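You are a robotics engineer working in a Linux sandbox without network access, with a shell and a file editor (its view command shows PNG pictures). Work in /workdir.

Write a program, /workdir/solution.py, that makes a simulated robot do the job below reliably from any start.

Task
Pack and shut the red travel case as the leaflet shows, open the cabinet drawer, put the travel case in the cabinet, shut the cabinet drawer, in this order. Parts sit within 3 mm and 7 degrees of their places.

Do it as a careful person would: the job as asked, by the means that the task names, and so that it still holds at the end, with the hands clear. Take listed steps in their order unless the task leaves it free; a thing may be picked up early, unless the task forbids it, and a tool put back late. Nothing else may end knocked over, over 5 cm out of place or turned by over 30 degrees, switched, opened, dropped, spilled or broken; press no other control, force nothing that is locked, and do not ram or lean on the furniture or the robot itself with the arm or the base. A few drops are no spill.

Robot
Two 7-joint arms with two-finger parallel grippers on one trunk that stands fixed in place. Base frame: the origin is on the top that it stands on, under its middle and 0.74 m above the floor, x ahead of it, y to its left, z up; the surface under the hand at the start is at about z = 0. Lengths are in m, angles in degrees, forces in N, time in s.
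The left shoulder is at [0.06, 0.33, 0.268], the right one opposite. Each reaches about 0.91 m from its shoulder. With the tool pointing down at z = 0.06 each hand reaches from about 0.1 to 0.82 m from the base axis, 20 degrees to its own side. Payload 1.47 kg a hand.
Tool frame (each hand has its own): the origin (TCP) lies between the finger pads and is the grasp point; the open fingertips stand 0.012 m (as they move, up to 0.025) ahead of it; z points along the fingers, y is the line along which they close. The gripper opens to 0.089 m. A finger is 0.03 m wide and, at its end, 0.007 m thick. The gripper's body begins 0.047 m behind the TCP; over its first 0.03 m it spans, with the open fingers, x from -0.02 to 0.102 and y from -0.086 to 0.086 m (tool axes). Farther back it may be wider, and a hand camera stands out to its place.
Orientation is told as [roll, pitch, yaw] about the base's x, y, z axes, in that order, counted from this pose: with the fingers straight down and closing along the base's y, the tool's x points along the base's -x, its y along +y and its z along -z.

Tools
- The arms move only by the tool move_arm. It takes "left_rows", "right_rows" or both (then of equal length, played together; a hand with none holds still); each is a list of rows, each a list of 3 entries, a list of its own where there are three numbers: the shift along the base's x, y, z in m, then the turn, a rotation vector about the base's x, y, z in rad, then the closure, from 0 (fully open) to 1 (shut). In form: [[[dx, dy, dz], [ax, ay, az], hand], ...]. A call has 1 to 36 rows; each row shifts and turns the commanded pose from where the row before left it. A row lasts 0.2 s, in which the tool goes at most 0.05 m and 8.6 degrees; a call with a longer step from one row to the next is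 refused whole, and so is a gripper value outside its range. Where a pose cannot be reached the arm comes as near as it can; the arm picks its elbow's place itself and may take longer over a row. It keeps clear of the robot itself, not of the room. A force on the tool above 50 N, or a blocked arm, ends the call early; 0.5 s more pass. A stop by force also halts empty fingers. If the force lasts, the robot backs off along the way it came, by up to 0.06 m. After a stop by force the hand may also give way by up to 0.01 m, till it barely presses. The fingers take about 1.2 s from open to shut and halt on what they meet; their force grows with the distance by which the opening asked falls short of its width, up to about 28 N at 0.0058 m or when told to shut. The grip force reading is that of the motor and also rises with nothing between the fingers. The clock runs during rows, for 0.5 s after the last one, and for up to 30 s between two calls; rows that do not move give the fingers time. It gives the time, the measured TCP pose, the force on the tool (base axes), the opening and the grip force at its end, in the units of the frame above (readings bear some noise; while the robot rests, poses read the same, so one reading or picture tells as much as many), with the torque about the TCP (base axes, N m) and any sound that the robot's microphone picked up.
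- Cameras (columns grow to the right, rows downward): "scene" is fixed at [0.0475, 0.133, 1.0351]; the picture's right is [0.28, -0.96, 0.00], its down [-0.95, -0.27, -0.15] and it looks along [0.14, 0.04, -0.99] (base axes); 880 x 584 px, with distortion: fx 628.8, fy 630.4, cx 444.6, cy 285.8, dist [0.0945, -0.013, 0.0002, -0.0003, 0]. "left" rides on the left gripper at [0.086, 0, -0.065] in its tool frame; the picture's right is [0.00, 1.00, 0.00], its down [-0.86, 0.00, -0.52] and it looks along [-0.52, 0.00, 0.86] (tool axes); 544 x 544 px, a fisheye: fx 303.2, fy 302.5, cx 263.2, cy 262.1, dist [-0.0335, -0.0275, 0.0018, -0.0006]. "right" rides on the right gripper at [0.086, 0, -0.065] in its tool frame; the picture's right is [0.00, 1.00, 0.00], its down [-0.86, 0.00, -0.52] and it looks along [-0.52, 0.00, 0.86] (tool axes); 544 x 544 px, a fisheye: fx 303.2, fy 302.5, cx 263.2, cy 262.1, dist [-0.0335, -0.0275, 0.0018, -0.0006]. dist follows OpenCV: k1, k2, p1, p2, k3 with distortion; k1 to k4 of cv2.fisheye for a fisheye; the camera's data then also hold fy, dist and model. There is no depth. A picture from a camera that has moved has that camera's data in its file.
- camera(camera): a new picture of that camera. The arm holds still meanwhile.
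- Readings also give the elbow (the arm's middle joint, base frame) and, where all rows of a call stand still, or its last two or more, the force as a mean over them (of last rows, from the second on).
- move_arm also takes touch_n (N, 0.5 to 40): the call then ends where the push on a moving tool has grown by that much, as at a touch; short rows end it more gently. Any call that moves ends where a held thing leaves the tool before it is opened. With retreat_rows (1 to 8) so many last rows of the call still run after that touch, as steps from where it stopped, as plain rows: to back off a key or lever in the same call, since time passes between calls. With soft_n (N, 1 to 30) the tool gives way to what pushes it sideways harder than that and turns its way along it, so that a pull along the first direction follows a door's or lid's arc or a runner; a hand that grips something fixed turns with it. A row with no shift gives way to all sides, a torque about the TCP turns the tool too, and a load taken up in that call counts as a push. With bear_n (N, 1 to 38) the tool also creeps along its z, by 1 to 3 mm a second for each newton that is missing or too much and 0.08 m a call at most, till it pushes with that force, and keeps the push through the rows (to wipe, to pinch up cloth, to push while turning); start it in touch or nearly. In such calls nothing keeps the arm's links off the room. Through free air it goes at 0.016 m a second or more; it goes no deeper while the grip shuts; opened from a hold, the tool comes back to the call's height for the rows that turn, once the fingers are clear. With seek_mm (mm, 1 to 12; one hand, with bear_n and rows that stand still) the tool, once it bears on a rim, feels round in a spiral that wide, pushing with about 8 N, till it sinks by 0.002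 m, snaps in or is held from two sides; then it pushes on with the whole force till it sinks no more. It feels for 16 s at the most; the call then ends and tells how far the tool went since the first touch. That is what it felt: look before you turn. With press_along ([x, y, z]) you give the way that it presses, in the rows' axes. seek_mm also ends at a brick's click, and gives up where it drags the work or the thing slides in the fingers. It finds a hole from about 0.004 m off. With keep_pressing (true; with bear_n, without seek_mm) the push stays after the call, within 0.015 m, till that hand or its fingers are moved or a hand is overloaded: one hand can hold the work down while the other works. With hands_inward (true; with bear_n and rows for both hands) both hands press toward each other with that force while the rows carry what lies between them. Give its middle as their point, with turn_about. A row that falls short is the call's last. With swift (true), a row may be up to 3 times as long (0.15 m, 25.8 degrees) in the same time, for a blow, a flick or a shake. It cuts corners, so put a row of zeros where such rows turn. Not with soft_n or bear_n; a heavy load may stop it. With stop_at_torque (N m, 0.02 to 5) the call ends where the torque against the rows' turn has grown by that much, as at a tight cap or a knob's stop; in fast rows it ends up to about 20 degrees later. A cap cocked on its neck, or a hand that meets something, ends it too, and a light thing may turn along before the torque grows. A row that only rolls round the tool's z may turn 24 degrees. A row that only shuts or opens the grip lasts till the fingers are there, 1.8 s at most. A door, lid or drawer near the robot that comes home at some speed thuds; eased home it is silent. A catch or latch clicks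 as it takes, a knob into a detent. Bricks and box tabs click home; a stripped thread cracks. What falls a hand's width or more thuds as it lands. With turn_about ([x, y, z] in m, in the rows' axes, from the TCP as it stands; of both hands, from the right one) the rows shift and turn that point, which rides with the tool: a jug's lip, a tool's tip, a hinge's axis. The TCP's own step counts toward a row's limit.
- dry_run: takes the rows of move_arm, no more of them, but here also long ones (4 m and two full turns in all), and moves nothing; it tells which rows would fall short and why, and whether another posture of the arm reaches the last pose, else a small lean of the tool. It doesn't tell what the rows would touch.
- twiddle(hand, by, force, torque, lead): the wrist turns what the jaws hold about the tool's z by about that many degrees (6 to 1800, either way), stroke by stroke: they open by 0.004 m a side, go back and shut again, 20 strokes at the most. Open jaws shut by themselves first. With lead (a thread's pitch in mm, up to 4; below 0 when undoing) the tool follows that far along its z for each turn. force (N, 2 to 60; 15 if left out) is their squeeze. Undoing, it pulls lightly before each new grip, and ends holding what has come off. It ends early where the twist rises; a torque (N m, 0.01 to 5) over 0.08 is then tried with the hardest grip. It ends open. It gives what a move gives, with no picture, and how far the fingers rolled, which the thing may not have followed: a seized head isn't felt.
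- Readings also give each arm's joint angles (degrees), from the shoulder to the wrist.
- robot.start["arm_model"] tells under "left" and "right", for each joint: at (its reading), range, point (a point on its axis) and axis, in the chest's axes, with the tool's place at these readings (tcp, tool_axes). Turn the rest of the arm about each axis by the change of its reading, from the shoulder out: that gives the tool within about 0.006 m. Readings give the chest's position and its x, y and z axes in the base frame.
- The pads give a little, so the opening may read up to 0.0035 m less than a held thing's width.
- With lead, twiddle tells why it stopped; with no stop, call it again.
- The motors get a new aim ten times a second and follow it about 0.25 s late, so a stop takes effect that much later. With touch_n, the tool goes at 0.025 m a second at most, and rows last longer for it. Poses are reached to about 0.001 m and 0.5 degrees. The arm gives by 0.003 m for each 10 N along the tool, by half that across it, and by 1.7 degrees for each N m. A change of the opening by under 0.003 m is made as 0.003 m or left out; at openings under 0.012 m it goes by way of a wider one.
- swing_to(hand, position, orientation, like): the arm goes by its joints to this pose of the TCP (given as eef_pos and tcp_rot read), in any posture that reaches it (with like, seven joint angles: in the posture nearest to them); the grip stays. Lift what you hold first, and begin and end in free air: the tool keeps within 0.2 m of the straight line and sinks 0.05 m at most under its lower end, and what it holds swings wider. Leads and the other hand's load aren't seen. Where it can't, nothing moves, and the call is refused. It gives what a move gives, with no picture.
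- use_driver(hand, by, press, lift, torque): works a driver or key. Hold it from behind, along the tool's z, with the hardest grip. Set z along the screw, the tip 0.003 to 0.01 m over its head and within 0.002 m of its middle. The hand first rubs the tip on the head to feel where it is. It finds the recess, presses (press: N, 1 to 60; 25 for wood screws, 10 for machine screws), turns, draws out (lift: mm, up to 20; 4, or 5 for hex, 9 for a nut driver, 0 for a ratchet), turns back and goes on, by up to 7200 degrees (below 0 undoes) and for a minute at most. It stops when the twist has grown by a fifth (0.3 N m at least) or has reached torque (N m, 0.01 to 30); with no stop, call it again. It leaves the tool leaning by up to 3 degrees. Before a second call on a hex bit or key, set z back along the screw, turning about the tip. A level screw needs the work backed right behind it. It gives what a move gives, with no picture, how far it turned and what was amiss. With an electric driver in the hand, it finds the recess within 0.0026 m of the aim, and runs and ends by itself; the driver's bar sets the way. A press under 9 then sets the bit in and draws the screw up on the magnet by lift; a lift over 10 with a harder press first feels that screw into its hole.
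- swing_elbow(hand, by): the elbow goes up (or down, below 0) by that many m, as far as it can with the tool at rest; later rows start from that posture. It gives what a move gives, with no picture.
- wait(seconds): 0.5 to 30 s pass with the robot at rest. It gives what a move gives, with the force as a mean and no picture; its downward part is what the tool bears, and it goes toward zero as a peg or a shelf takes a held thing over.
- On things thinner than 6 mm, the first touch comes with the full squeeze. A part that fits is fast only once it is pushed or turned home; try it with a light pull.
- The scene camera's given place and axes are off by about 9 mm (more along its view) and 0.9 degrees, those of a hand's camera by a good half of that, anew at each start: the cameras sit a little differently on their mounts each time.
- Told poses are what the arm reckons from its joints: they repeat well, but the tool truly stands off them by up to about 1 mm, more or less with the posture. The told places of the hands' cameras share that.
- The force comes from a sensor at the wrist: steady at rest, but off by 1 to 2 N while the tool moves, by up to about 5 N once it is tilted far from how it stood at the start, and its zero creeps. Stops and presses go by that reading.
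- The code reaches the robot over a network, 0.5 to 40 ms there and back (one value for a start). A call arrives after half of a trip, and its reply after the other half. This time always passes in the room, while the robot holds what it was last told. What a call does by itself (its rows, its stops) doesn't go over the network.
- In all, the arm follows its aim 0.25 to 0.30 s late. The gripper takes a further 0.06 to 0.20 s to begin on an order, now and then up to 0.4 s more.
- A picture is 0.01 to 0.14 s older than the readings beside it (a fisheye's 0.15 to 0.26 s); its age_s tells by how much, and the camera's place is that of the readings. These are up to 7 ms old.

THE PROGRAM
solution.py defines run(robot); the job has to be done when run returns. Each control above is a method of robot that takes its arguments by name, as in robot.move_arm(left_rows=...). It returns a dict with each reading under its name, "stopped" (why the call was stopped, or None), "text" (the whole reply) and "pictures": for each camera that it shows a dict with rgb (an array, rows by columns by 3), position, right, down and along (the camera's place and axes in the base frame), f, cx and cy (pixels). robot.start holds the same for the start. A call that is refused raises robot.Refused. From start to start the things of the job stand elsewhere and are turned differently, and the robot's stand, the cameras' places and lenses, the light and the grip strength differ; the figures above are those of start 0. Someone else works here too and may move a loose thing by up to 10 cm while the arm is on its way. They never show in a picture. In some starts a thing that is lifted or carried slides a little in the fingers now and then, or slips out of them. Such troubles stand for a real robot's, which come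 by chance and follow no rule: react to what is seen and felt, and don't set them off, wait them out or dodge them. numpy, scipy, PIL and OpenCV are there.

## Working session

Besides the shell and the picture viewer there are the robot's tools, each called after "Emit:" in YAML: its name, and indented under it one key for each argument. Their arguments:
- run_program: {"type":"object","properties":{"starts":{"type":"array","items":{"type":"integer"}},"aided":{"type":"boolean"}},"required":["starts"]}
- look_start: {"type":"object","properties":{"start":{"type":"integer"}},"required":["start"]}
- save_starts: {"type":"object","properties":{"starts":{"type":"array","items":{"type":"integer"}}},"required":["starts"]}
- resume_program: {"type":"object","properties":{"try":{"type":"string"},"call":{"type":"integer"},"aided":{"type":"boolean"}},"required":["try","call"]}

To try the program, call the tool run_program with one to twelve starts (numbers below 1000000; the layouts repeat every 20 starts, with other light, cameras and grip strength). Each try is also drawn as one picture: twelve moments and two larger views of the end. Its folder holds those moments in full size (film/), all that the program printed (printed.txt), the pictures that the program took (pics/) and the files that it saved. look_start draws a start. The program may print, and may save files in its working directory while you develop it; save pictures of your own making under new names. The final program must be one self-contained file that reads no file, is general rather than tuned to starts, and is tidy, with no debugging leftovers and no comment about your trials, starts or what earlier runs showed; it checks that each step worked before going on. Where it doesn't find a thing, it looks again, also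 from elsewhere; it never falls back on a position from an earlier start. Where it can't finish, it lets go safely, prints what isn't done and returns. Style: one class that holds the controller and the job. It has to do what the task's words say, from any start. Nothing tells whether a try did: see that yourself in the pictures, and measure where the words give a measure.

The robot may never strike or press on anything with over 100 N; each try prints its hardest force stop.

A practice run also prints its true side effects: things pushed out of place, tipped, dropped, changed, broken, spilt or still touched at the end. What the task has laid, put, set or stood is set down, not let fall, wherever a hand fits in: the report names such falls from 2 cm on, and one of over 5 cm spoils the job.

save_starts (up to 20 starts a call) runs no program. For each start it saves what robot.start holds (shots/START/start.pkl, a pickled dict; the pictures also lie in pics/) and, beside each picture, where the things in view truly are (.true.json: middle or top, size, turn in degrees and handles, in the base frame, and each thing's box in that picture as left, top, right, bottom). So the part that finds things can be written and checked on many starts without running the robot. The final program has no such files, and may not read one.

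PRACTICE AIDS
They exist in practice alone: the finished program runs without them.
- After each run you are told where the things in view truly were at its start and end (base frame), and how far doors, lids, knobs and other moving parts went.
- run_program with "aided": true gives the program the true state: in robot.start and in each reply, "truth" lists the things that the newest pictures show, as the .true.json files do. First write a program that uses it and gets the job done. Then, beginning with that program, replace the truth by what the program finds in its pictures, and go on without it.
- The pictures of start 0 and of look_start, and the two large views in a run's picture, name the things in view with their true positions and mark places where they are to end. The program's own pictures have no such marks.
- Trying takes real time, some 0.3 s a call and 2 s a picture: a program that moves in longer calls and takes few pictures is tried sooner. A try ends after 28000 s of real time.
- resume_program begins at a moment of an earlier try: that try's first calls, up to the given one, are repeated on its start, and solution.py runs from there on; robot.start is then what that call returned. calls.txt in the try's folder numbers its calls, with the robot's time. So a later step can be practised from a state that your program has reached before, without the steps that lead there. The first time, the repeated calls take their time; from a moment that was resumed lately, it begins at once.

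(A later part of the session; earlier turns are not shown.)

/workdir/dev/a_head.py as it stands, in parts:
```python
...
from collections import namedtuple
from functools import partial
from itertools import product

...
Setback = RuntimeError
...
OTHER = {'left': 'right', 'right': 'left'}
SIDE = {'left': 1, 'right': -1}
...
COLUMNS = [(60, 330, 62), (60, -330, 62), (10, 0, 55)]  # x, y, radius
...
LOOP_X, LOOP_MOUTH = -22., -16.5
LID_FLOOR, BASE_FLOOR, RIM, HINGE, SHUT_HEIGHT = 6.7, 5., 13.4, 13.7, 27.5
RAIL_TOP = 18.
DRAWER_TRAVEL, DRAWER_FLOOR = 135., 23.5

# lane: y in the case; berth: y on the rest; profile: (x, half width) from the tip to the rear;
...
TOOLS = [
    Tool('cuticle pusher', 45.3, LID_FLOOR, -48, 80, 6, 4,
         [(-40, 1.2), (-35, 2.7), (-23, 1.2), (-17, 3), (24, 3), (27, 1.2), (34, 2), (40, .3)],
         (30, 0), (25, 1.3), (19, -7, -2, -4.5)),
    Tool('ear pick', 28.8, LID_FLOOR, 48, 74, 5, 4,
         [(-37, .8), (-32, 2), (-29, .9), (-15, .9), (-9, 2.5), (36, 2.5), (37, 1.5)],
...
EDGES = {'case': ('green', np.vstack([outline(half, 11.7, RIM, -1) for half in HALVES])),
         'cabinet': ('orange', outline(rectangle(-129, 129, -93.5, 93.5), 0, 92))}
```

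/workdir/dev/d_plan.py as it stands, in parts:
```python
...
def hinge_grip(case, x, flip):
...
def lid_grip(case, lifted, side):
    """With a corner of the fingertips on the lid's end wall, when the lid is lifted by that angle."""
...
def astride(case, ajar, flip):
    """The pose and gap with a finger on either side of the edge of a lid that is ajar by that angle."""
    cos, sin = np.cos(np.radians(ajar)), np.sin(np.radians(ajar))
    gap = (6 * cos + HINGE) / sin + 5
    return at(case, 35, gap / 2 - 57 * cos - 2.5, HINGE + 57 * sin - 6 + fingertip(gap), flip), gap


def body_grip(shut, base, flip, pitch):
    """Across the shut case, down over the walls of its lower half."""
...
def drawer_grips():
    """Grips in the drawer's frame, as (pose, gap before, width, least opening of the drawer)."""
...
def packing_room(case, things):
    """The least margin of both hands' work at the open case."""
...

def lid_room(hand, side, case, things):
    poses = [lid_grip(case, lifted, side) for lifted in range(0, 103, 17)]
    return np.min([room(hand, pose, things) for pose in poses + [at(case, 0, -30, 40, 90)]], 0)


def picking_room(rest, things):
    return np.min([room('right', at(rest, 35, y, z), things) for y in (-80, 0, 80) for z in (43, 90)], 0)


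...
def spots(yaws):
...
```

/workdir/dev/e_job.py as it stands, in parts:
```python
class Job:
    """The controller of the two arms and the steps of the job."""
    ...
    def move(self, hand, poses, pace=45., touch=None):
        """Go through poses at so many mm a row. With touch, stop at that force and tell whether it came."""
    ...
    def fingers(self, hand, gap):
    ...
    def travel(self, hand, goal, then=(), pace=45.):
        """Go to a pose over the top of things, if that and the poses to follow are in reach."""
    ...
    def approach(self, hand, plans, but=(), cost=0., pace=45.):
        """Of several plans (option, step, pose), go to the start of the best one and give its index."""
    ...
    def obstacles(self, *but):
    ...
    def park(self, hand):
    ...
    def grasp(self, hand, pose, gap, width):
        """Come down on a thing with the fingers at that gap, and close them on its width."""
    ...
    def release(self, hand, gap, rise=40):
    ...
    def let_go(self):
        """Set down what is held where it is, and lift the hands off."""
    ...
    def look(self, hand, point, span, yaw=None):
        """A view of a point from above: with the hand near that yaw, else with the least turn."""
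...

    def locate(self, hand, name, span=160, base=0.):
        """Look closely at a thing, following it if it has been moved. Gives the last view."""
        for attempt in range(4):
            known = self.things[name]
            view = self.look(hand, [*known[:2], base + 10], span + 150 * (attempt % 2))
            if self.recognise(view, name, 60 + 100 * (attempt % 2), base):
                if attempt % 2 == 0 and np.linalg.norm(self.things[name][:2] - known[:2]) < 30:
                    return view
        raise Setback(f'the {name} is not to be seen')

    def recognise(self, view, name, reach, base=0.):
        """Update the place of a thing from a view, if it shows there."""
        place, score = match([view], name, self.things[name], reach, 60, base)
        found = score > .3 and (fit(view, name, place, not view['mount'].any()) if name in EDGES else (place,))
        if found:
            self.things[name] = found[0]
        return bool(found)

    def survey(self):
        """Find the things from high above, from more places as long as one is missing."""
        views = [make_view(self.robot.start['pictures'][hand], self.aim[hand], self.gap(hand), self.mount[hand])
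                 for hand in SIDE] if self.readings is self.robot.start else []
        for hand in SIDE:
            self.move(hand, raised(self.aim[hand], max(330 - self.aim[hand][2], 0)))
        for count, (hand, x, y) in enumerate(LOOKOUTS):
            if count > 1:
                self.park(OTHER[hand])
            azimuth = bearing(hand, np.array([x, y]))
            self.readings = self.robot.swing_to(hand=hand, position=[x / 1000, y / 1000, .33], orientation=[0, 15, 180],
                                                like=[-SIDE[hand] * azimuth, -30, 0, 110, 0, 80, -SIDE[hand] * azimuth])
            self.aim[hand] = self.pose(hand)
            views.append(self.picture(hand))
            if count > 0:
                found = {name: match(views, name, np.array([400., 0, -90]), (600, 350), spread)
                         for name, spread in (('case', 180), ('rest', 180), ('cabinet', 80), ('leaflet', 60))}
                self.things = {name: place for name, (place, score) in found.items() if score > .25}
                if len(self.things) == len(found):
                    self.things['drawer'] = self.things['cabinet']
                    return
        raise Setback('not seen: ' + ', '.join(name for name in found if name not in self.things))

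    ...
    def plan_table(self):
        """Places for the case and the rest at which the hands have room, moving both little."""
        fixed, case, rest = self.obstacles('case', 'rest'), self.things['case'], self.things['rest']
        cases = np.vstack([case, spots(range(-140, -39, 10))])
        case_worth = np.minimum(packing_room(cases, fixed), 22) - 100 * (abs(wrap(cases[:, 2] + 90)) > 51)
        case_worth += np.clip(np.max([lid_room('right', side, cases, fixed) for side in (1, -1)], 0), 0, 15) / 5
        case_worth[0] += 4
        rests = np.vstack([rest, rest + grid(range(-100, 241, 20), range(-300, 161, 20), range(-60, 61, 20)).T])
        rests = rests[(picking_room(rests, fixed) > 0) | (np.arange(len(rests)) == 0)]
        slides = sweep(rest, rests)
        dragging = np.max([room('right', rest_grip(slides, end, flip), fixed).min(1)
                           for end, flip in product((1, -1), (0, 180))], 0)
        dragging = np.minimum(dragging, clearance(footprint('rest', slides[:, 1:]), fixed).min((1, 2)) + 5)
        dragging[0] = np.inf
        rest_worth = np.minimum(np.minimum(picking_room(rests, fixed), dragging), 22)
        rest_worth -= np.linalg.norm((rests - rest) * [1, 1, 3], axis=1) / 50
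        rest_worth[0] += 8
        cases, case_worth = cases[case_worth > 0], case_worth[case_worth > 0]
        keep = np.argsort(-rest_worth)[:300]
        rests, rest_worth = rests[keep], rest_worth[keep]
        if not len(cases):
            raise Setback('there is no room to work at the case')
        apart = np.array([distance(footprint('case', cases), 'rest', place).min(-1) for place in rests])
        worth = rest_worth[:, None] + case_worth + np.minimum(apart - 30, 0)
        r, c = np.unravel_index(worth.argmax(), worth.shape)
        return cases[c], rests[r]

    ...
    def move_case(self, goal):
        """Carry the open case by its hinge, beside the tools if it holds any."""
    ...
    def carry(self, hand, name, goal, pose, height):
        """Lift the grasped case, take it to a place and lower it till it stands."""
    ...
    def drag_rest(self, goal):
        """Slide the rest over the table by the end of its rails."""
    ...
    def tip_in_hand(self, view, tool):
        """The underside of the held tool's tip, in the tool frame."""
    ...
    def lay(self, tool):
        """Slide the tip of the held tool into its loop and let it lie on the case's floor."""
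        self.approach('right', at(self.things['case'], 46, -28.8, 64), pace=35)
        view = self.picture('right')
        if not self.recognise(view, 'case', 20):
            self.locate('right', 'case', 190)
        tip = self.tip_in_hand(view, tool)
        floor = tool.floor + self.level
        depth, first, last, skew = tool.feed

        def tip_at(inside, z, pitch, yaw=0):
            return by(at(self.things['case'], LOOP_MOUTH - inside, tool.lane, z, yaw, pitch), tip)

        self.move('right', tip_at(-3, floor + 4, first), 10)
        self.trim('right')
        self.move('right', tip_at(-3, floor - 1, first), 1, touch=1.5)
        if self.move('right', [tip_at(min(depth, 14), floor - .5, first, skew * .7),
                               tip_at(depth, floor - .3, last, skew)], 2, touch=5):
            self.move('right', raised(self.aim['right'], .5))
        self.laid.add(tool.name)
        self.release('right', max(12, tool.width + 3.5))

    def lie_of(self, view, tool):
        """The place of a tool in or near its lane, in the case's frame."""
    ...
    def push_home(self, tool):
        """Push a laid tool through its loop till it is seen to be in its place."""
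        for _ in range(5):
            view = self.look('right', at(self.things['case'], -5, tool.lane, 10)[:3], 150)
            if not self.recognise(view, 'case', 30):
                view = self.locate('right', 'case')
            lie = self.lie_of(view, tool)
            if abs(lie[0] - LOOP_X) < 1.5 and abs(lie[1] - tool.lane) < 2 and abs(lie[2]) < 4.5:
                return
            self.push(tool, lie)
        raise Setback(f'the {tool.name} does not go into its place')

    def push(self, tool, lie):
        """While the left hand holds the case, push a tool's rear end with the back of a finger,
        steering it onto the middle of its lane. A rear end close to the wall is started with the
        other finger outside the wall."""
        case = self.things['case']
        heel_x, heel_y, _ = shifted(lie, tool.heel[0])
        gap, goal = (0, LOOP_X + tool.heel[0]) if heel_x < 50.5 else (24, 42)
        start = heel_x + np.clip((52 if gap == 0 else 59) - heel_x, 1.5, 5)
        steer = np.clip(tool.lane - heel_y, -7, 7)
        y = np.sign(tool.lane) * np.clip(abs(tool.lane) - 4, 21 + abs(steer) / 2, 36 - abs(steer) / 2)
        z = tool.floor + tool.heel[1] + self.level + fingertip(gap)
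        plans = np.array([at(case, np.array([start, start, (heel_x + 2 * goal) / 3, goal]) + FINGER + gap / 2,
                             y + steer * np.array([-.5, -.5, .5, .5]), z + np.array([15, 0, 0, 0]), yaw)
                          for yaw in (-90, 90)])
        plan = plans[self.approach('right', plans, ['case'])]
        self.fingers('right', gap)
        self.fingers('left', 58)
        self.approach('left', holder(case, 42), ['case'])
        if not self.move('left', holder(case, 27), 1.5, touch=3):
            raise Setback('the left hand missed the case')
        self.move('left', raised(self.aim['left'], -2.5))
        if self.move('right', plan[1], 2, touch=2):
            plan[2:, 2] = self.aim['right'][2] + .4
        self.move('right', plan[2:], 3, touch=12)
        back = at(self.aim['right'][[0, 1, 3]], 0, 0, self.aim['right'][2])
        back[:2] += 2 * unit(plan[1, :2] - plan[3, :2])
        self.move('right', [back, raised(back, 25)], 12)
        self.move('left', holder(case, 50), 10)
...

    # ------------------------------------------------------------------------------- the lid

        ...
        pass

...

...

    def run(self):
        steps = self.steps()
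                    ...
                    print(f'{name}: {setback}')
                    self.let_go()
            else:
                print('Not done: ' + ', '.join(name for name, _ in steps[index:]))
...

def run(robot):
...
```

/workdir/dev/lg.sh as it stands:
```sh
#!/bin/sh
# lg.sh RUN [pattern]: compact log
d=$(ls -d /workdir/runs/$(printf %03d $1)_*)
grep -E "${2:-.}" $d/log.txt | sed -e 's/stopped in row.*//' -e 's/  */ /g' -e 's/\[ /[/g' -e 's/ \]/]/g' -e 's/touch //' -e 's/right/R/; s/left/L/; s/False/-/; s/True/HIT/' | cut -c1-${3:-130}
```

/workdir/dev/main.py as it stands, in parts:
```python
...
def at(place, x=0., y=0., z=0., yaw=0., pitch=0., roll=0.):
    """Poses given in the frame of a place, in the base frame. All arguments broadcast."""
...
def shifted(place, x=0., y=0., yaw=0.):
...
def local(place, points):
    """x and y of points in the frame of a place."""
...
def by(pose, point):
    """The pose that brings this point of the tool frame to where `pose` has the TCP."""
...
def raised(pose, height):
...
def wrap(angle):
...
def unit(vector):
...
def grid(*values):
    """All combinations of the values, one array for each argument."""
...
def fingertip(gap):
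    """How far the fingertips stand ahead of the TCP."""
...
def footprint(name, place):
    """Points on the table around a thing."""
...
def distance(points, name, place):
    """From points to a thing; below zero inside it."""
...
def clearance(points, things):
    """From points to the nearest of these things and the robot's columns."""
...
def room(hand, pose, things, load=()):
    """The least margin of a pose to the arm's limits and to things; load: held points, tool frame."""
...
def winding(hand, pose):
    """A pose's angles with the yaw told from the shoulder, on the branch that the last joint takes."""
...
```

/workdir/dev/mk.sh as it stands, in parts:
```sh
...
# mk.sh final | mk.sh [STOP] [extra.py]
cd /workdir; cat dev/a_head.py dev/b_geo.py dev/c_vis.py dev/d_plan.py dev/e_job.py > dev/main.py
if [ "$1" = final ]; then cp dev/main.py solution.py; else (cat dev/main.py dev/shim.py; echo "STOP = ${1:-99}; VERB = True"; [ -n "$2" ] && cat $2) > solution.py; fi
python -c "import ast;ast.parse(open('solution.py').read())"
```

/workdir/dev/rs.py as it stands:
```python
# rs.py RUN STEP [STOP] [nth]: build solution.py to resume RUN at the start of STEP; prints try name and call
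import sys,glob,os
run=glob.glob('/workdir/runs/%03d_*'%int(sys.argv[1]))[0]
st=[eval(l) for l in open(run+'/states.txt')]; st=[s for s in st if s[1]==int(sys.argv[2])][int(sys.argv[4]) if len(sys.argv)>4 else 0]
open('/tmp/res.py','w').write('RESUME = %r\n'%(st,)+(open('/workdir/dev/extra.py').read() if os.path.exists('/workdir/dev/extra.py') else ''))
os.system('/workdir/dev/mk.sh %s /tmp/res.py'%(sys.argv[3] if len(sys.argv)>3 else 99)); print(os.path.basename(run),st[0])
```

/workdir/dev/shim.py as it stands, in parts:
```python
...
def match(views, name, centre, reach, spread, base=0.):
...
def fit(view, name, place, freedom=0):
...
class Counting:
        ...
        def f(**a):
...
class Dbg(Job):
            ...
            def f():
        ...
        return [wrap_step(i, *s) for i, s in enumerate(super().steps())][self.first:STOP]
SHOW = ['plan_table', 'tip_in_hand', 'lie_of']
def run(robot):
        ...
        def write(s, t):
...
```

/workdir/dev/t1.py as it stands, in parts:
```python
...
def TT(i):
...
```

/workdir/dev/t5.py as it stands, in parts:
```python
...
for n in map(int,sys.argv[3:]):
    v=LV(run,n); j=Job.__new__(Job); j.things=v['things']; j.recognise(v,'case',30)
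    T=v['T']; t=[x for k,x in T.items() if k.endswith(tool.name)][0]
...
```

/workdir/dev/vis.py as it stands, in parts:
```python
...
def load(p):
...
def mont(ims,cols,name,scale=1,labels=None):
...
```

View /workdir/v/a.png

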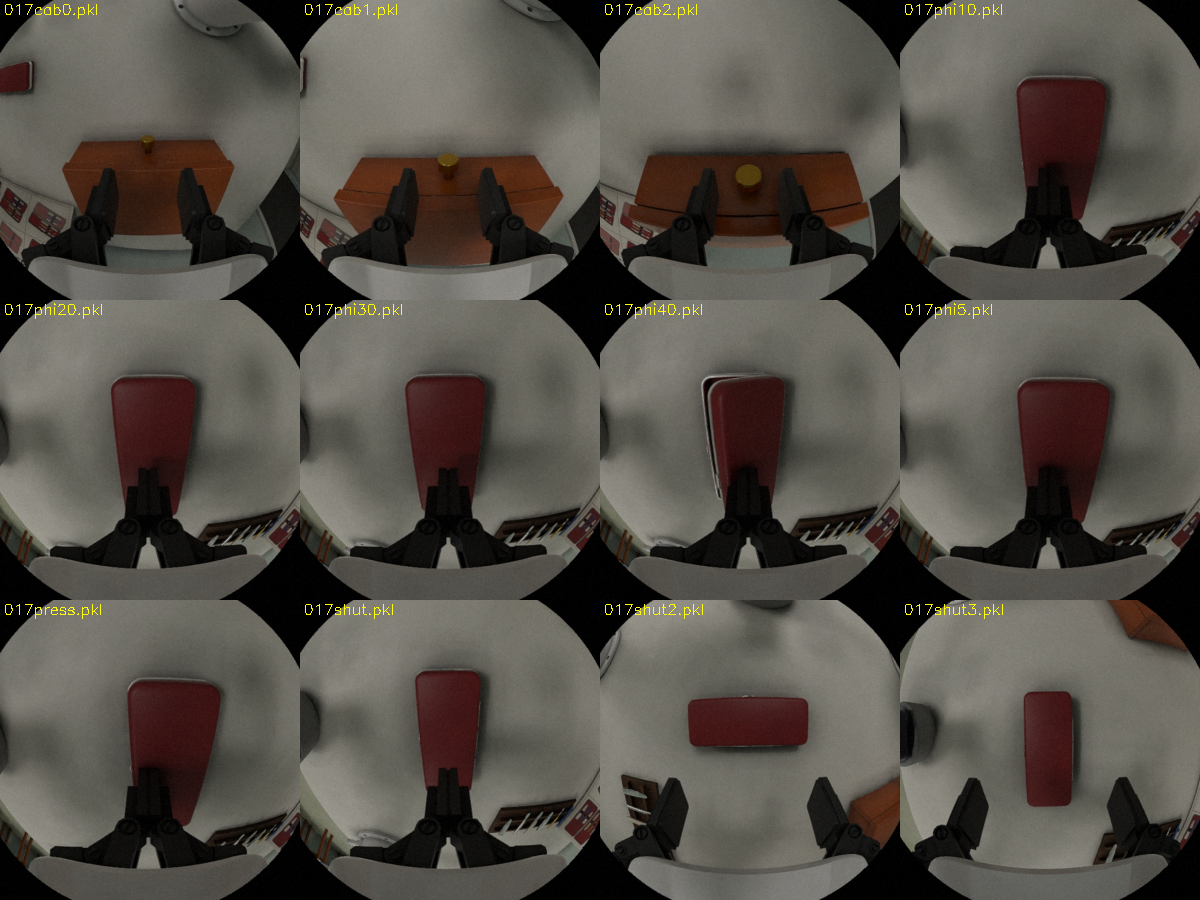

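```bash
cd /workdir && python - <<'E'
exec(open('dev/t1.py').read())
fs=['018_start13/'+n for n in ('in1','in2','up','end')]+['019_start13/'+n for n in ('over','down','up','up2')]
mont([cv2.resize(load('runs/%s.pkl'%f)['pic']['rgb'],(320,320)) for f in fs],4,'v/a.png',labels=[f[:3]+f[11:] for f in fs])
for i in range(20):
    T=TT(i); print(i,' '.join('%s %s'%(k[:4],np.int32(v).tolist()) for k,v in T.items() if k!='leaflet'))
E
```

```text
0 case [149, 108, 154] rest [186, -74, -118] cabi [394, 429, -108]
1 case [345, -36, -35] rest [281, -226, -59] cabi [356, 257, -81]
2 case [265, 45, 86] rest [311, -219, -81] cabi [396, 309, -115]
3 case [311, 46, 7] rest [354, -171, -121] cabi [499, 383, -83]
4 case [215, 115, -26] rest [297, -103, -111] cabi [463, 321, -120]
5 case [354, -40, 7] rest [348, -208, -91] cabi [454, 260, -93]
6 case [408, -40, -4] rest [357, -297, -81] cabi [391, 230, -124]
7 case [221, -42, 84] rest [160, -183, -89] cabi [358, 287, -72]
8 case [332, -19, -74] rest [281, -195, -83] cabi [429, 356, -102]
9 case [324, -168, 95] rest [147, -192, -90] cabi [401, 209, -84]
10 case [410, -54, 6] rest [395, -186, -95] cabi [407, 232, -90]
11 case [340, -39, -41] rest [228, -226, -96] cabi [411, 256, -73]
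12 case [419, -113, -122] rest [355, -291, -82] cabi [452, 225, -119]
13 case [217, 13, 0] rest [407, -215, -95] cabi [416, 288, -80]
14 case [416, -95, 136] rest [437, -289, -126] cabi [439, 273, -94]
15 case [266, -31, -152] rest [192, -194, -72] cabi [439, 287, -65]
16 case [322, 6, -14] rest [223, -222, -58] cabi [346, 285, -71]
17 case [221, -73, -1] rest [301, -242, -124] cabi [454, 82, -90]
18 case [145, -53, 146] rest [165, -196, -88] cabi [358, 199, -97]
19 case [280, -91, -21] rest [260, -259, -86] cabi [465, 197, -93]
```

View /workdir/v/a.png

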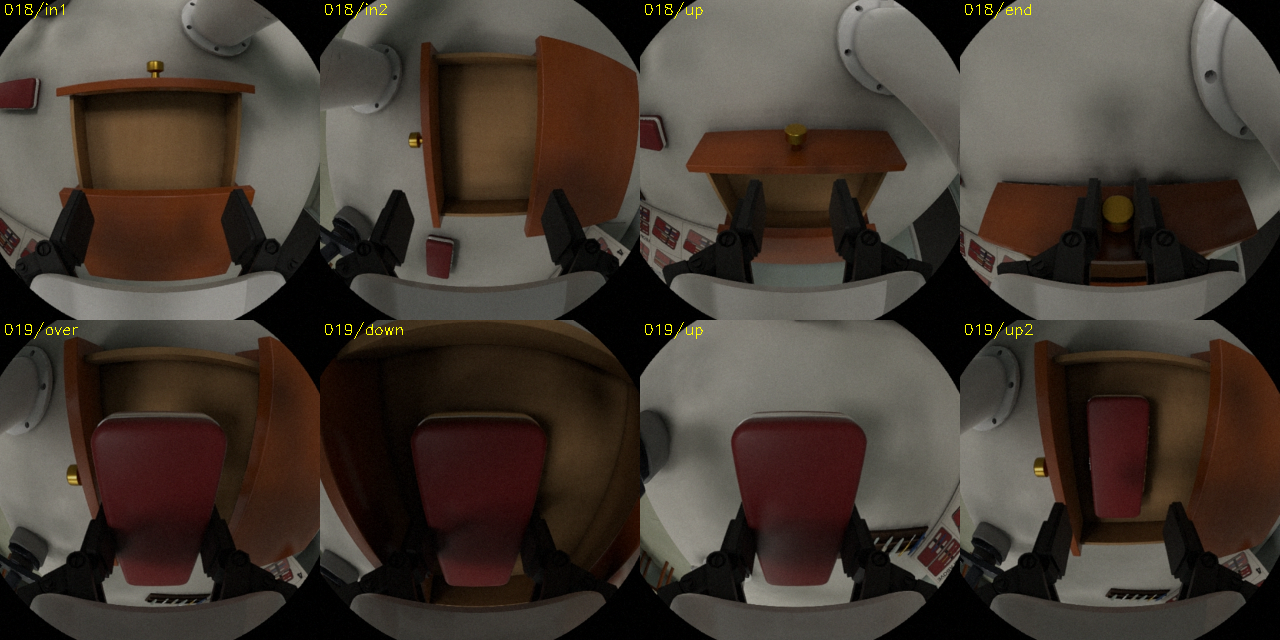

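```bash
cd /workdir && cat dev/t3.py; python - <<'E'
s=open('dev/d_plan.py').read()
old=s[s.index("def lid_room("):s.index("def picking_room(")]
s=s.replace(old,'''def lid_room(hand, case, things):
    """The margin of a hand that raises and lowers the lid."""
    raising = [np.min([room(hand, lid_grip(case, lifted, side), things) for lifted in range(0, 103, 17)], 0)
               for side in (1, -1)]
    lowering = [room(hand, astride(case, 30, flip)[0], things) for flip in (90, -90)]
    return np.minimum(np.max(raising, 0), np.max(lowering, 0))


def drawer_strokes(cabinet, out, goal, things):
    """Ways to slide the drawer toward a goal as (hand, poses, gap, width, how far out at the end),
    first those that get farthest and have most room."""
    stops, strokes = np.linspace(out, goal, 12), []
    for hand, (grip, gap, width, least) in product(SIDE, drawer_grips()):
        poses = at(shifted(cabinet, 0, -stops), *grip)
        margins = np.minimum.accumulate(np.minimum(room(hand, poses, things), np.where(stops < least, -1, 15)))
        count = (margins > 0).sum()
        if count > 1:
            worth = count + margins[count - 1] / 20 - abs(grip[5]) / 100
            strokes.append((-worth, (hand, poses[:count], gap, width, stops[count - 1])))
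    return [stroke for _, stroke in sorted(strokes, key=lambda entry: entry[0])]


def drawer_limit(cabinet):
    """How far the drawer can come out without meeting a column of the robot."""
    stops = np.arange(DRAWER_TRAVEL + 1)
    free = np.min([distance(np.array([x, y, 0]), 'drawer', shifted(cabinet, 0, -stops)) - radius
                   for x, y, radius in COLUMNS], 0)
    return stops[free > -11].max(initial=0)


def berth_in_drawer(cabinet, out):
    """The place for the shut case at which a hand fits between the drawer's front and the cabinet."""
    return shifted(cabinet, 0, -163 + min((DRAWER_TRAVEL - out) / 2, 8))


def body_room(hand, shut, base, things):
    """The margin of the best grip across the shut case."""
    return np.max([room(hand, body_grip(shut, base, flip, pitch), things)
                   for flip, pitch in product((0, 180), BODY_PITCHES)], 0)


''')
s=s.replace("return at(case, 35, gap / 2","return at(case, 35, gap / 2").replace("lowering = [room(hand, astride(case, 30, flip)[0], things) for flip in (90, -90)]","lowering = [room(hand, astride(case, 30, flip)[0], things) for flip in (0, 180)]")
open('dev/d_plan.py','w').write(s)
s=open('dev/a_head.py').read()
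s=s.replace("DRAWER_TRAVEL, DRAWER_FLOOR = 135., 23.5\n","DRAWER_TRAVEL, DRAWER_FLOOR, KNOB_Y = 135., 23.5, -111.\nBODY_PITCHES = (0, 12, 25)  # of a grip across the shut case\n")
open('dev/a_head.py','w').write(s)
s=open('dev/e_job.py').read()
s=s.replace("np.clip(np.max([lid_room('right', side, cases, fixed) for side in (1, -1)], 0), 0, 15) / 5","np.clip(np.max([lid_room(hand, cases, fixed) for hand in SIDE], 0), 0, 15) / 3")
open('dev/e_job.py','w').write(s)
E
cat > dev/t6.py <<'E'
exec(open('dev/t1.py').read())
for i in (range(20) if len(sys.argv)<2 else map(int,sys.argv[1:])):
    T=TT(i); T['drawer']=T['cabinet']; j=Job.__new__(Job); j.things=T
    t=time.time(); case,rest=j.plan_table(); T['case'],T['rest']=case,rest; cab=T['cabinet']
    o=j.obstacles('case'); lim=drawer_limit(cab)
    s='%2d case %s rest %s pack %d lid L%d R%d lim %d'%(i,np.int32(case).tolist(),np.int32(rest).tolist(),packing_room(case,o),lid_room('left',case,o),lid_room('right',case,o),lim)
    o=j.obstacles('case','drawer')
    for out,goal in ((0,lim),(lim,0)):
        s+=' |'
        for _ in range(3):
            st=drawer_strokes(cab,out,goal,o)
            if not st: s+=' STUCK'; break
            h,p,g,w,out=st[0]; s+=' %s%s%d(%d,%d)'%(h[0],'k' if w>20 else 'p',out,p[0,4],p[0,5])
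            if abs(out-goal)<1: break
    b=berth_in_drawer(cab,lim); o=j.obstacles('case','drawer','cabinet')
    print(s,'| put',[int(body_room(h,b,23.5,o)) for h in SIDE],'%.0fs'%(time.time()-t))
E
python dev/t6.py
```

```text
exec(open('dev/t1.py').read())
np.set_printoptions(precision=0)
for i in range(20):
    j=Job.__new__(Job); j.things=TT(i); j.things['drawer']=j.things['cabinet']
    t=time.time(); c,r=j.plan_table(); f=j.obstacles('case','rest'); f2={**f,'rest':r}
    print(i,'case',c,'pack %.0f'%packing_room(c,f2),'lid',np.array([lid_room(h,s,c,f2) for h in SIDE for s in (1,-1)]),'rest',r,'d',r-j.things['rest'],'pick %.0f'%picking_room(r,f),'%.1fs'%(time.time()-t))
 0 case [250, 80, -140] rest [226, -94, -118] pack 39 lid L-3 R17 lim 135 | lk135(-25,-20) | lk0(-25,-20) | put [27, -12] 3s
 1 case [330, -40, -140] rest [321, -246, -39] pack 24 lid L-10 R19 lim 135 | lk135(-25,20) | lk0(-25,20) | put [23, 44] 2s
 2 case [330, -60, -140] rest [351, -219, -61] pack 40 lid L-10 R19 lim 135 | lk135(-25,-20) | lk0(-25,-20) | put [30, 31] 2s
 3 case [230, 120, -110] rest [354, -171, -121] pack 31 lid L17 R-31 lim 135 | rk135(-25,20) | rk0(-25,20) | put [73, 50] 3s
 4 case [230, 120, -110] rest [297, -103, -111] pack 17 lid L17 R-31 lim 135 | lk135(-25,-20) | lk0(-25,-20) | put [49, 36] 2s
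 5 case [330, -40, -140] rest [368, -208, -91] pack 28 lid L-10 R19 lim 135 | rk135(10,0) | rk0(10,0) | put [61, 68] 3s
 6 case [310, -140, -120] rest [357, -297, -81] pack 28 lid L-33 R16 lim 135 | lk135(25,35) | lk0(25,35) | put [38, 58] 3s
 7 case [330, -180, -110] rest [200, -43, -69] pack 23 lid L-68 R-17 lim 131 | lk131(-10,20) | lk0(-10,20) | put [18, 48] 2s
 8 case [270, 60, -140] rest [321, -155, -103] pack 25 lid L-3 R20 lim 135 | lk135(-25,-35) | lk0(-25,-35) | put [43, 34] 2s
 9 case [330, -180, -110] rest [207, -52, -70] pack 25 lid L-68 R-17 lim 135 | rk135(-25,0) | rk0(-25,0) | put [47, 73] 2s
10 case [190, -60, -110] rest [395, -186, -95] pack 22 lid L-79 R-36 lim 135 | rk135(-25,20) | rk0(-25,20) | put [42, 80] 3s
11 case [310, -140, -120] rest [328, -346, -56] pack 32 lid L-33 R16 lim 135 | rk135(-25,0) | rk0(-25,0) | put [40, 77] 2s
12 case [310, -120, -110] rest [355, -291, -82] pack 36 lid L-8 R15 lim 135 | lk135(-10,-20) | lk0(-10,-20) | put [66, 62] 2s
13 case [330, -40, -140] rest [407, -215, -95] pack 38 lid L-10 R19 lim 135 | rk135(-10,0) | rk0(-10,0) | put [40, 80] 3s
14 case [290, -80, -100] rest [437, -289, -126] pack 24 lid L-5 R15 lim 135 | rk135(25,-20) | rk0(25,-20) | put [55, 58] 3s
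15 case [330, -20, -140] rest [332, -194, -52] pack 22 lid L-10 R19 lim 135 | rk135(-25,0) | rk0(-25,0) | put [43, 82] 2s
16 case [330, -40, -130] rest [323, -262, -38] pack 29 lid L-8 R13 lim 117 | rk117(-10,0) | rk0(-10,0) | put [15, 49] 2s
17 case [210, 180, -120] rest [341, -202, -124] pack 26 lid L-66 R11 lim 135 | lk135(-25,0) | lk0(-25,0) | put [49, 61] 2s
18 case [250, -100, -140] rest [325, -236, -28] pack 23 lid L-49 R-51 lim 135 | rk135(-10,20) | rk0(-10,20) | put [35, 50] 2s
19 case [210, 180, -120] rest [260, -139, -126] pack 32 lid L-66 R11 lim 135 | rk135(-25,0) | rk0(-25,0) | put [65, 80] 2s
```

```bash
cd /workdir && python - <<'E'
s=open('dev/e_job.py').read()
old=s[s.index("    # ------------------------------------------------------------------------------- the lid"):s.index("    def run(self):")]
new='''    # --------------------------------------------------------------------------------- the lid

    def shut_case(self):
        """Swing the lid over and press it home, till the case is seen and felt to be shut."""
        hand = 'right'
        for _ in range(4):
            if self.sight_case(hand) == 'case':
                hand = self.make_room_for_lid()
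                self.raise_lid(hand)
            elif self.press_lid(hand):
                return
            self.lower_lid(hand)
        raise Setback('the lid does not shut')

    def sight_case(self, hand):
        """Look at the case, and keep it under the name of the state that it is seen in."""
        self.park(OTHER[hand])
        state = 'case' if 'case' in self.things else 'shut case'
        hinge = shifted(self.things[state], 0, HALF * (state == 'shut case'))
        for span, reach in ((220, 60), (340, 170)):
            view = self.look(hand, at(hinge, 0, -15, 10)[:3], span)
            for name, place in (('case', hinge), ('shut case', shifted(hinge, 0, -HALF))):
                place = self.recognise(view, name, place, reach)
                if place is not None:
                    self.things = {**self.obstacles('case', 'shut case'), name: place}
                    return name
        raise Setback('the case is not to be seen')

    def make_room_for_lid(self):
        """Move the case if no hand has room to swing its lid. Gives the hand that is to do it."""
        others, case = self.obstacles('case'), self.things['case']
        cases = np.vstack([case, spots(range(-180, 180, 15))])
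        margins = np.array([lid_room(hand, cases, others) for hand in SIDE])
        if margins[:, 0].max() > 4:
            return list(SIDE)[margins[:, 0].argmax()]
        free = np.min([margins.max(0), clearance(footprint('case', cases), others).min(-1) - 10,
                       np.max([room('right', hinge_grip(cases, 38, flip), others) for flip in (0, 180)], 0)], 0)
        effort = np.linalg.norm(cases[:, :2] - case[:2], axis=1) + abs(wrap(cases[:, 2] - case[2]))
        best = np.argmax(np.minimum(free, 20) - effort / 30)
        self.move_case(cases[best])
        return list(SIDE)[margins[:, best].argmax()]

    def raise_lid(self, hand):
        """Pinch the lid's end wall and swing it up till it stands."""
        self.park(OTHER[hand])
        self.locate(hand, 'case')
        case = self.things['case']
        arcs = [np.array([lid_grip(case, lifted, side) for lifted in range(0, 103, 6)]) for side in (1, -1)]
        arc = arcs[self.approach(hand, [[raised(arc[0], 40), *arc] for arc in arcs], ['case'])]
        self.grasp(hand, arc[0], 13, 2.5)
        self.move(hand, arc[1:], 5, touch=10)
        self.fingers(hand, 13)
        back = by(self.aim[hand], [0, 0, 40])
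        self.move(hand, [back, raised(back, 30)], 15)
        self.things = {**self.obstacles('case'), 'shut case': shifted(case, 0, -HALF)}

    def lower_lid(self, hand):
        """With a finger on either side of the standing lid's edge, tip it over and ease it down."""
        hinge = shifted(self.things['shut case'], 0, HALF)
        starts = [astride(hinge, 78, flip)[0] for flip in (0, 180)]
        flip = 180 * self.approach(hand, [[raised(start, 35), start] for start in starts], ['shut case'])
        self.fingers(hand, 55)
        if self.move(hand, astride(hinge, 78, flip)[0], 5, touch=3):
            raise Setback('the fingers met the lid on the way down')
        for ajar in (78, 66, 54, 44, 35, 28, 22, 18, 16):
            pose, self.opening[hand] = astride(hinge, ajar, flip)
            self.move(hand, pose, 4)
        aside = raised(self.aim[hand], 0)
        aside[:2] = shifted(np.r_[aside[:2], hinge[2]], 0, -5)[:2]
        self.move(hand, [aside, raised(aside, 50)], 4)

    def press_lid(self, hand, base=0.):
        """Press on the lid near its clasp, and tell whether it lies as low as a shut lid does."""
        self.fingers(hand, 0)
        poses = at(self.things['shut case'], 0, -8, base + SHUT_HEIGHT + fingertip(0), np.arange(0, 360, 90))
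        pose = poses[self.approach(hand, np.stack([raised(poses, 60), poses], 1), ['shut case', 'drawer'])]
        shut = not self.move(hand, raised(pose, 4), 5, touch=3) and self.move(hand, raised(pose, -5), 1.5, touch=3)
        if shut:
            self.move(hand, raised(self.aim[hand], -3), 1.5)
        self.move(hand, raised(pose, 60), 15)
        return shut

    # ----------------------------------------------------------------------------- the cabinet

    def out(self):
        return -local(self.things['cabinet'], self.things['drawer'])[1]

    def read_drawer(self, hand):
        """Look where the cabinet stands and how far its drawer is out."""
        self.park(OTHER[hand])
        for span, reach in ((280, 30), (340, 120), (240, 120)):
            view = self.look(hand, at(self.things['cabinet'], 0, -120 - self.out() / 2, 44)[:3], span)
            cabinet = self.recognise(view, 'cabinet', self.things['cabinet'], reach)
            if cabinet is not None:
                knob, score = match([view], 'knob', shifted(cabinet, 0, KNOB_Y - DRAWER_TRAVEL / 2), (2, 74), 0)
                if score > .3:
                    out = np.clip(KNOB_Y - local(cabinet, knob)[1], 0, DRAWER_TRAVEL)
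                    self.things.update(cabinet=cabinet, drawer=shifted(cabinet, 0, -out))
                    return
        raise Setback('the drawer is not to be seen')

    def clear_drawers_way(self):
        """Have the shut case lie clear of the drawer, where a hand that reaches into it can take it."""
        self.read_drawer('left')
        cabinet = self.things['cabinet']
        out = drawer_limit(cabinet)
        others = {**self.obstacles('shut case'), 'drawer': shifted(cabinet, 0, -out)}
        places = np.vstack([self.things['shut case'], spots(range(-90, 90, 30))])
        reaching = [np.minimum(body_room(hand, places, 0, others),
                               body_room(hand, berth_in_drawer(cabinet, out), DRAWER_FLOOR, {})) for hand in SIDE]
        free = np.minimum(np.max(reaching, 0), clearance(footprint('shut case', places), others).min(-1) - 15)
        if free[0] < 8:
            now = self.obstacles('shut case')
            carrying = np.array([body_room(hand, places, 0, now) for hand in SIDE])
            carrying = np.minimum(carrying, carrying[:, :1])
            best = np.argmax(np.minimum(np.minimum(free, carrying.max(0)), 20)
                             - np.linalg.norm(places[:, :2] - places[0, :2], axis=1) / 40)
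            hand = list(SIDE)[carrying[:, best].argmax()]
            self.put(hand, places[best], 0, 15)
            self.locate(hand, 'shut case', 200)

    def slide_drawer(self, opening):
        """Pull the drawer out as far as it comes, or push it home; with a new grip where room ends."""
        hand = 'left'
        for _ in range(5):
            self.read_drawer(hand)
            goal = drawer_limit(self.things['cabinet']) if opening else 0
            if abs(self.out() - goal) < 2.5:
                return
            hand = self.stroke(goal)
        raise Setback('the drawer does not go all the way')

    def stroke(self, goal):
        """Slide the drawer toward a goal with one grip, and give the hand that did it."""
        cabinet = self.things['cabinet']
        for hand, poses, gap, width, out in drawer_strokes(cabinet, self.out(), goal, self.obstacles('drawer'))[:8]:
            self.park(OTHER[hand])
            if self.travel(hand, by(poses[0], [0, 0, 45]), poses):
                self.grasp(hand, poses[0], gap, width)
                beyond = unit(poses[-1] - poses[0]) * 4 * (out in (0, DRAWER_TRAVEL))
                self.things['drawer'] = shifted(cabinet, 0, -out)
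                self.move(hand, poses[-1] + beyond, 5, touch=7)
                self.fingers(hand, gap)
                self.move(hand, by(self.aim[hand], [0, 0, 45]), 15)
                return hand
        raise Setback('no hand reaches the drawer')

    def put(self, hand, goal, base, height):
        """Take the shut case across its width, and set it down at a place from that height."""
        self.park(OTHER[hand])
        self.locate(hand, 'shut case', 200)
        flip, turn, pitch = grid((0, 180), (0, 180), BODY_PITCHES)
        here, there = body_grip(self.things['shut case'], 0, flip, pitch), body_grip(goal, base, flip + turn, pitch)
        ending = np.minimum(room(hand, there, {} if base else self.obstacles('shut case')), 25)
        swing = np.array([abs(winding(hand, a) - winding(hand, b))[0] for a, b in zip(here, there)])
        index = self.approach(hand, np.stack([raised(here, 35), here], 1), ['shut case'], pitch / 10 + swing / 30 - ending)
        self.grasp(hand, here[index], 75, 56)
        self.carry(hand, 'shut case', goal + [0, 0, turn[index]], there[index], height)
        self.release(hand, 63, height + 20)

    def stow_case(self):
        """Set the shut case down in the open drawer."""
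        berth = berth_in_drawer(self.things['cabinet'], self.out())
        margins = {hand: min(body_room(hand, self.things['shut case'], 0, self.obstacles('shut case')),
                             body_room(hand, berth, DRAWER_FLOOR, {})) for hand in SIDE}
        hand = max(margins, key=margins.get)
        self.read_drawer(hand)
        self.put(hand, berth_in_drawer(self.things['cabinet'], self.out()), DRAWER_FLOOR, 66)
        self.locate(hand, 'shut case', 220, DRAWER_FLOOR)
        del self.things['shut case']

    # --------------------------------------------------------------------------------- the job

    def tidy_up(self):
        """Slide the rest back to where it stood, and take the hands away."""
        self.park('left')
        if self.home is not None:
            self.drag_rest(self.home)
        self.park('right')

    def steps(self):
        return [('find the things', self.survey),
                ("calibrate the right hand's camera", partial(self.calibrate, 'right')),
                ('make room to work', self.arrange),
                ('feel the height of the case', self.feel_level),
                ("calibrate the left hand's camera", partial(self.calibrate, 'left')),
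                *[(f'pack the {tool.name}', partial(self.pack, tool)) for tool in TOOLS],
                ('shut the case', self.shut_case),
                ("clear the drawer's way", self.clear_drawers_way),
                ('open the drawer', partial(self.slide_drawer, True)),
                ('put the case in the drawer', self.stow_case),
                ('shut the drawer', partial(self.slide_drawer, False)),
                ('tidy up', self.tidy_up)]

'''
s=s.replace(old,new)
old=s[s.index("    def locate(self"):s.index("    def survey(self")]
s=s.replace(old,'''    def locate(self, hand, name, span=160, base=0.):
        """Look closely at a thing, following it if it has been moved. Gives the last view."""
        for far in (0, 1, 0, 1, 0):
            known = self.things[name]
            view = self.look(hand, [*known[:2], base + 10], span + 150 * far)
            place = self.recognise(view, name, known, 60 + 100 * far, base)
            if place is not None:
                self.things[name] = place
                if not far and np.linalg.norm(place[:2] - known[:2]) < 30:
                    return view
        raise Setback(f'the {name} is not to be seen')

    def recognise(self, view, name, near, reach, base=0.):
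        """The place of a thing if a view shows it within a reach of a place, else None."""
        place, score = match([view], name, near, reach, 60, base)
        if score < .3:
            return None
        if name in EDGES:
            place, _ = fit(view, name, place, not view['mount'].any()) or (None, None)
        return place

    def follow_case(self, view):
        """Update the open case's place from a view, or from a new one. Gives the view that showed it."""
        place = self.recognise(view, 'case', self.things['case'], 25)
        if place is None:
            return self.locate('right', 'case')
        self.things['case'] = place
        return view

''')
s=s.replace("""        if not self.recognise(view, 'case', 20):
            self.locate('right', 'case', 190)
        tip = self.tip_in_hand(view, tool)
""","""        tip = self.tip_in_hand(view, tool)
        if self.follow_case(view) is not view:
            self.approach('right', at(self.things['case'], 46, -28.8, 64), pace=35)
""")
s=s.replace("""            view = self.look('right', at(self.things['case'], -5, tool.lane, 10)[:3], 150)
            if not self.recognise(view, 'case', 30):
                view = self.locate('right', 'case')
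            lie = self.lie_of(view, tool)
            if abs(lie[0] - LOOP_X) < 1.5 and""","""            view = self.follow_case(self.look('right', at(self.things['case'], -5, tool.lane, 10)[:3], 150))
            lie = self.lie_of(view, tool)
            if abs(lie[0] - LOOP_X) < 1.9 and""")
s=s.replace("gap, goal = (0, LOOP_X + tool.heel[0])","gap, goal = (0, LOOP_X + .5 + tool.heel[0])")
s=s.replace("""                    self.let_go()
""","""                    with suppress(Setback, self.robot.Refused):
                        self.let_go()
""")
open('dev/e_job.py','w').write(s)
s=open('dev/a_head.py').read()
s=s.replace("from functools import partial\n","from contextlib import suppress\nfrom functools import partial\n")
s=s.replace("RAIL_TOP = 18.\n","HALF = 29.  # from the hinge to the middle of the shut case\nRAIL_TOP = 18.\n")
open('dev/a_head.py','w').write(s)
s=open('dev/d_plan.py').read()
s=s.replace("free > -11","free > -13")
open('dev/d_plan.py','w').write(s)
s=open('dev/t5.py').read()
s=s.replace("j.recognise(v,'case',30)","j.follow_case(v)")
open('dev/t5.py','w').write(s)
s=open('dev/shim.py').read()
s=s.replace("SHOW = ['plan_table', 'tip_in_hand', 'lie_of']","SHOW = ['plan_table', 'tip_in_hand', 'lie_of', 'sight_case', 'make_room_for_lid', 'press_lid', 'stroke']")
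open('dev/shim.py','w').write(s)
E
python dev/rs.py 27 10
```

```text
027_start13 366
```

Emit:
resume_program:
  try: "027_start13"
  call: 366
  aided: true

```text
start 13: the program ran to its end; ended at 742 s after 157 calls; force stops 0; side effects: none; picture: runs/028_start13/film.png
truly, at the start (base frame, m): travel case middle [0.217, -0.016, 0.007], turned 0.0 degrees; knurled cuticle pusher middle [0.36, -0.211, 0.02], turned -95.0 degrees; brass ear pick middle [0.456, -0.22, 0.02], turned -95.0 degrees; pocket nail file middle [0.392, -0.214, 0.02], turned -95.0 degrees; fingernail clipper middle [0.328, -0.208, 0.021], turned -95.0 degrees; slant tweezers middle [0.488, -0.222, 0.021], turned -95.0 degrees; toenail clipper middle [0.424, -0.217, 0.022], turned -95.0 degrees; cabinet drawer middle [0.388, 0.283, 0.034], slid to 0.0 (shut 0.0, open 0.135); one drawer cabinet middle [0.416, 0.288, 0.046], turned -80.0 degrees; tool rest middle [0.408, -0.215, 0.009], turned -95.0 degrees; travel case lid middle [0.217, 0.042, 0.004], turned to 180.0 degrees (shut 0.0, open 180.0); knurled cuticle pusher elastic middle [0.195, 0.058, 0.009], slid to -0.0 (shut 0.0, open 0.004); brass ear pick elastic middle [0.195, 0.042, 0.009], slid to -0.0 (shut 0.0, open 0.004); manicure leaflet middle [0.643, -0.111, 0.133], turned -95.0 degrees; pocket nail file elastic middle [0.195, 0.025, 0.009], slid to -0.0 (shut 0.0, open 0.004); toenail clipper elastic middle [0.195, -0.032, 0.008], slid to -0.0 (shut 0.0, open 0.004)
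truly, at the end (base frame, m): travel case middle [0.318, -0.009, 0.007], turned -137.0 degrees; cabinet drawer middle [0.255, 0.258, 0.034], slid to 0.135 (shut 0.0, open 0.135); cabinet top [0.262, 0.26, 0.023], turned -80.0 degrees; one drawer cabinet middle [0.416, 0.288, 0.046], turned -80.0 degrees; travel case lid middle [0.318, -0.009, 0.023], turned to -0.0 degrees (shut 0.0, open 180.0)
truly, parts that move: cabinet drawer slides from 0 (shut) to 135 (open) mm: 0 at the start, 0 to 135 on the way, 135 at the end; travel case lid turns from 0 (shut) to 180 (open) degrees: 180 at the start, -0 to 180 on the way, -0 at the end; knurled cuticle pusher elastic slides from 0 (shut) to 4 (open) mm: -0 at the start, -0 to 0.3 on the way, 0.3 at the end; brass ear pick elastic slides from 0 (shut) to 4 (open) mm: -0 at the start, -0 to 0.3 on the way, 0.3 at the end; pocket nail file elastic slides from 0 (shut) to 4 (open) mm: -0 at the start, -0 to 0.3 on the way, 0.3 at the end; toenail clipper elastic slides from 0 (shut) to 4 (open) mm: -0 at the start, -0 to 0.5 on the way, 0.5 at the end; fingernail clipper elastic slides from 0 (shut) to 4 (open) mm: -0 at the start, -0 to 0.6 on the way, 0.5 at the end; slant tweezers elastic slides from 0 (shut) to 4 (open) mm: -0 at the start, -0 to 0.5 on the way, 0.4 at the end
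open the drawer: the right arm finds no way there
open the drawer: the right arm finds no way there
open the drawer: the right arm finds no way there
open the drawer: the right arm finds no way there
Not done: open the drawer, put the case in the drawer, shut the drawer, tidy up
```

```bash
cd /workdir && dev/lg.sh 28 | grep -A90 '== 11' | grep -v elbow
```

```text
== 11 shut the case call 426 t=615 real 48
 pic 6 R [285.7 25.4 141.9 133. 17.6 -0.2] j [55 2 9 129 -20 56 124] t=618
 match case [338.2 -30.4 -137.2] d [-0. 0. 0.] 0.57
 fit case (array([338. , -30.1, -137.1]), 128)
 sight_case case
 make_room_for_lid R
 pic 7 R [296. 14.7 81.9 133. 17.6 -0.2] j [54 8 8 133 -24 47 127] t=624
 match case [338. -30.1 -137.1] d [-0. 0. 0.] 0.60
 fit case (array([338.1, -30.6, -137.1]), 122)
 R - [320.4 -112.3 35.9 -46.7 53.5 0.1] off [0.3 -0.1 0.5] F [-1.6 -0.9 -0.8] gap 12.9 
 closed R [320.1 -112.3 35.7 -46.7 53.6 0.] gap 2.4 grip 25.1 F [-2.1 -1.1 -0.8]
 R - [266.2 -54. 56.7 -47.2 -48.2 -0.2] off [-0.4 0.5 1.] F [1.4 -0.4 2.3] gap 2.4 
 R - [310.4 -50.3 89.4 -136.9 -0.4 -0.1] off [0.8 1. 0.8] F [0. 0. 0.3] gap 55.1 
 R - [292.2 -30.2 65. -136.8 -0.4 0.] off [0.4 1.9 0.4] F [-0.1 0. 0.3] gap 37.1 ['heard: click'] 
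 pic 8 R [283.4 -60.2 141.5 -136.9 17.5 -0.2] j [74 -29 -27 162 -30 29 30] t=676
 match case [318.9 -7.7 -104.1] d [-1.5 -29.9 33.] -0.10
 match shut case [318.5 -7.9 -137.1] d [-1. -1. 0.] 0.91
 sight_case shut case
 closed R [283.4 -60.3 141.4 -136.9 17.5 -0.2] gap 0.0 grip 19.4 F [0.3 0.1 -0.3]
 R - [313.4 -0.9 55.1 -137. -0.2 -0.4] off [0.4 1.2 -0.8] F [0.2 -0.5 0.1] gap 0.0 
 R HIT [313.7 -0.8 52.2 -137. -0.1 -0.4] off [0.7 1.3 5.3] F [0.2 -0.2 0.4] gap 0.0 
 press_lid HIT
== 12 clear the drawer's way call 470 t=688 real 93
 pic 9 L [282.3 329.2 235.3 102. 17.6 0.] j [20 -63 -29 158 -9 76 -70] t=701
 match cabinet [413.3 291.6 -80.] d [-2. -0. 0.] 0.84
 fit cabinet (array([410.3, 291.2, -79.6]), 41)
 match knob [307.9 269.9 -79.6] d [2.5 74. 0.] 0.37
== 13 open the drawer call 477 t=701 real 100
 pic 10 L [279.2 330.5 235.4 102. 17.6 0.] j [20 -64 -29 159 -9 76 -71] t=704
 match cabinet [412.2 291.6 -79.6] d [0. 2. 0.] 0.85
 fit cabinet (array([410.8, 291. , -79.6]), 41)
 match knob [308.4 269.7 -79.6] d [2.5 74. 0.] 0.38
 R - [294.3 265.1 53.8 10.5 -25.1 20.] off [-0.4 -0.5 -0.4] F [0.2 0. -0.9] gap 45.2 
 closed R [296.7 261.6 51.7 10.1 -25. 19.6] gap 22.4 grip 27.8 F [0.9 -6.1 -0.8]
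 R - [163.7 237.2 51.4 9.6 -25. 19.7] off [5.8 -3.3 -2.8] F [5.6 -2.1 -0.8] gap 22.4 
 stroke R
 dry run fails R [143.1 222.2 235.6 10.4 -25. 20.] [287.2 246.9 235.6 -9.6 18. 0.]
 dry run fails R [143.1 222.2 250.6 10.4 -25. 20.] [287.2 246.9 235.6 -9.6 18. 0.]
 dry run fails R [143.1 222.2 235.6 10.4 -25. 20.] [287.2 246.9 235.6 -9.6 18. 0.]
 dry run fails R [143.1 222.2 235.6 10.4 -25. 20.] [280. 226.7 235.6 -29.6 18. 0.]
 dry run fails R [143.1 222.2 250.6 10.4 -25. 20.] [280. 226.7 235.6 -29.6 18. 0.]
 dry run fails R [143.1 222.2 235.6 10.4 -25. 20.] [280. 226.7 235.6 -29.6 18. 0.]
 dry run fails R [143.1 222.2 235.6 10.4 -25. 20.] [266.3 210.2 235.6 -49.6 18. 0.]
 dry run fails R [143.1 222.2 250.6 10.4 -25. 20.] [266.3 210.2 235.6 -49.6 18. 0.]
 dry run fails R [143.1 222.2 235.6 10.4 -25. 20.] [266.3 210.2 235.6 -49.6 18. 0.]
 dry run fails R [143.1 222.2 235.6 10.4 -25. 20.] [247.8 199.4 235.6 -69.6 18. 0.]
 dry run fails R [143.1 222.2 250.6 10.4 -25. 20.] [247.8 199.4 235.6 -69.6 18. 0.]
 dry run fails R [143.1 222.2 235.6 10.4 -25. 20.] [247.8 199.4 235.6 -69.6 18. 0.]
 dry run fails R [143.1 222.2 235.6 10.4 -25. 20.] [226.7 195.5 235.6 -89.6 18. 0.]
 dry run fails R [143.1 222.2 250.6 10.4 -25. 20.] [226.7 195.5 235.6 -89.6 18. 0.]
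 dry run fails R [143.1 222.2 235.6 10.4 -25. 20.] [226.7 195.5 235.6 -89.6 18. 0.]
 dry run fails R [143.1 222.2 235.6 10.4 -25. 20.] [205.6 199.1 235.6 -109.6 18. 0.]
 dry run fails R [143.1 222.2 250.6 10.4 -25. 20.] [205.6 199.1 235.6 -109.6 18. 0.]
 dry run fails R [143.1 222.2 235.6 10.4 -25. 20.] [205.6 199.1 235.6 -109.6 18. 0.]
open the drawer: the R arm finds no way there
== 13 open the drawer call 511 t=739 real 126
 dry run fails R [143. 220.7 300. 10.3 -25.2 20.2] [210. -610. 300. 118. 0. 0.]
 dry run fails R [143. 220.7 315. 10.3 -25.2 20.2] [210. -610. 300. 118. 0. 0.]
 dry run fails R [143. 220.7 335. 10.3 -25.2 20.2] [210. -610. 300. 118. 0. 0.]
open the drawer: the R arm finds no way there
== 13 open the drawer call 515 t=740 real 128
 dry run fails R [143. 220.8 300. 10.3 -25.2 20.2] [210. -610. 300. 118. 0. 0.]
 dry run fails R [143. 220.8 315. 10.3 -25.2 20.2] [210. -610. 300. 118. 0. 0.]
 dry run fails R [143. 220.8 335. 10.3 -25.2 20.2] [210. -610. 300. 118. 0. 0.]
open the drawer: the R arm finds no way there
== 13 open the drawer call 519 t=741 real 130
 dry run fails R [143. 220.8 300. 10.3 -25.2 20.2] [210. -610. 300. 118. 0. 0.]
 dry run fails R [143. 220.8 315. 10.3 -25.2 20.2] [210. -610. 300. 118. 0. 0.]
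 dry run fails R [143. 220.8 335. 10.3 -25.2 20.2] [210. -610. 300. 118. 0. 0.]
open the drawer: the R arm finds no way there
Not done: open the drawer, put the case in the drawer, shut the drawer, tidy up
```

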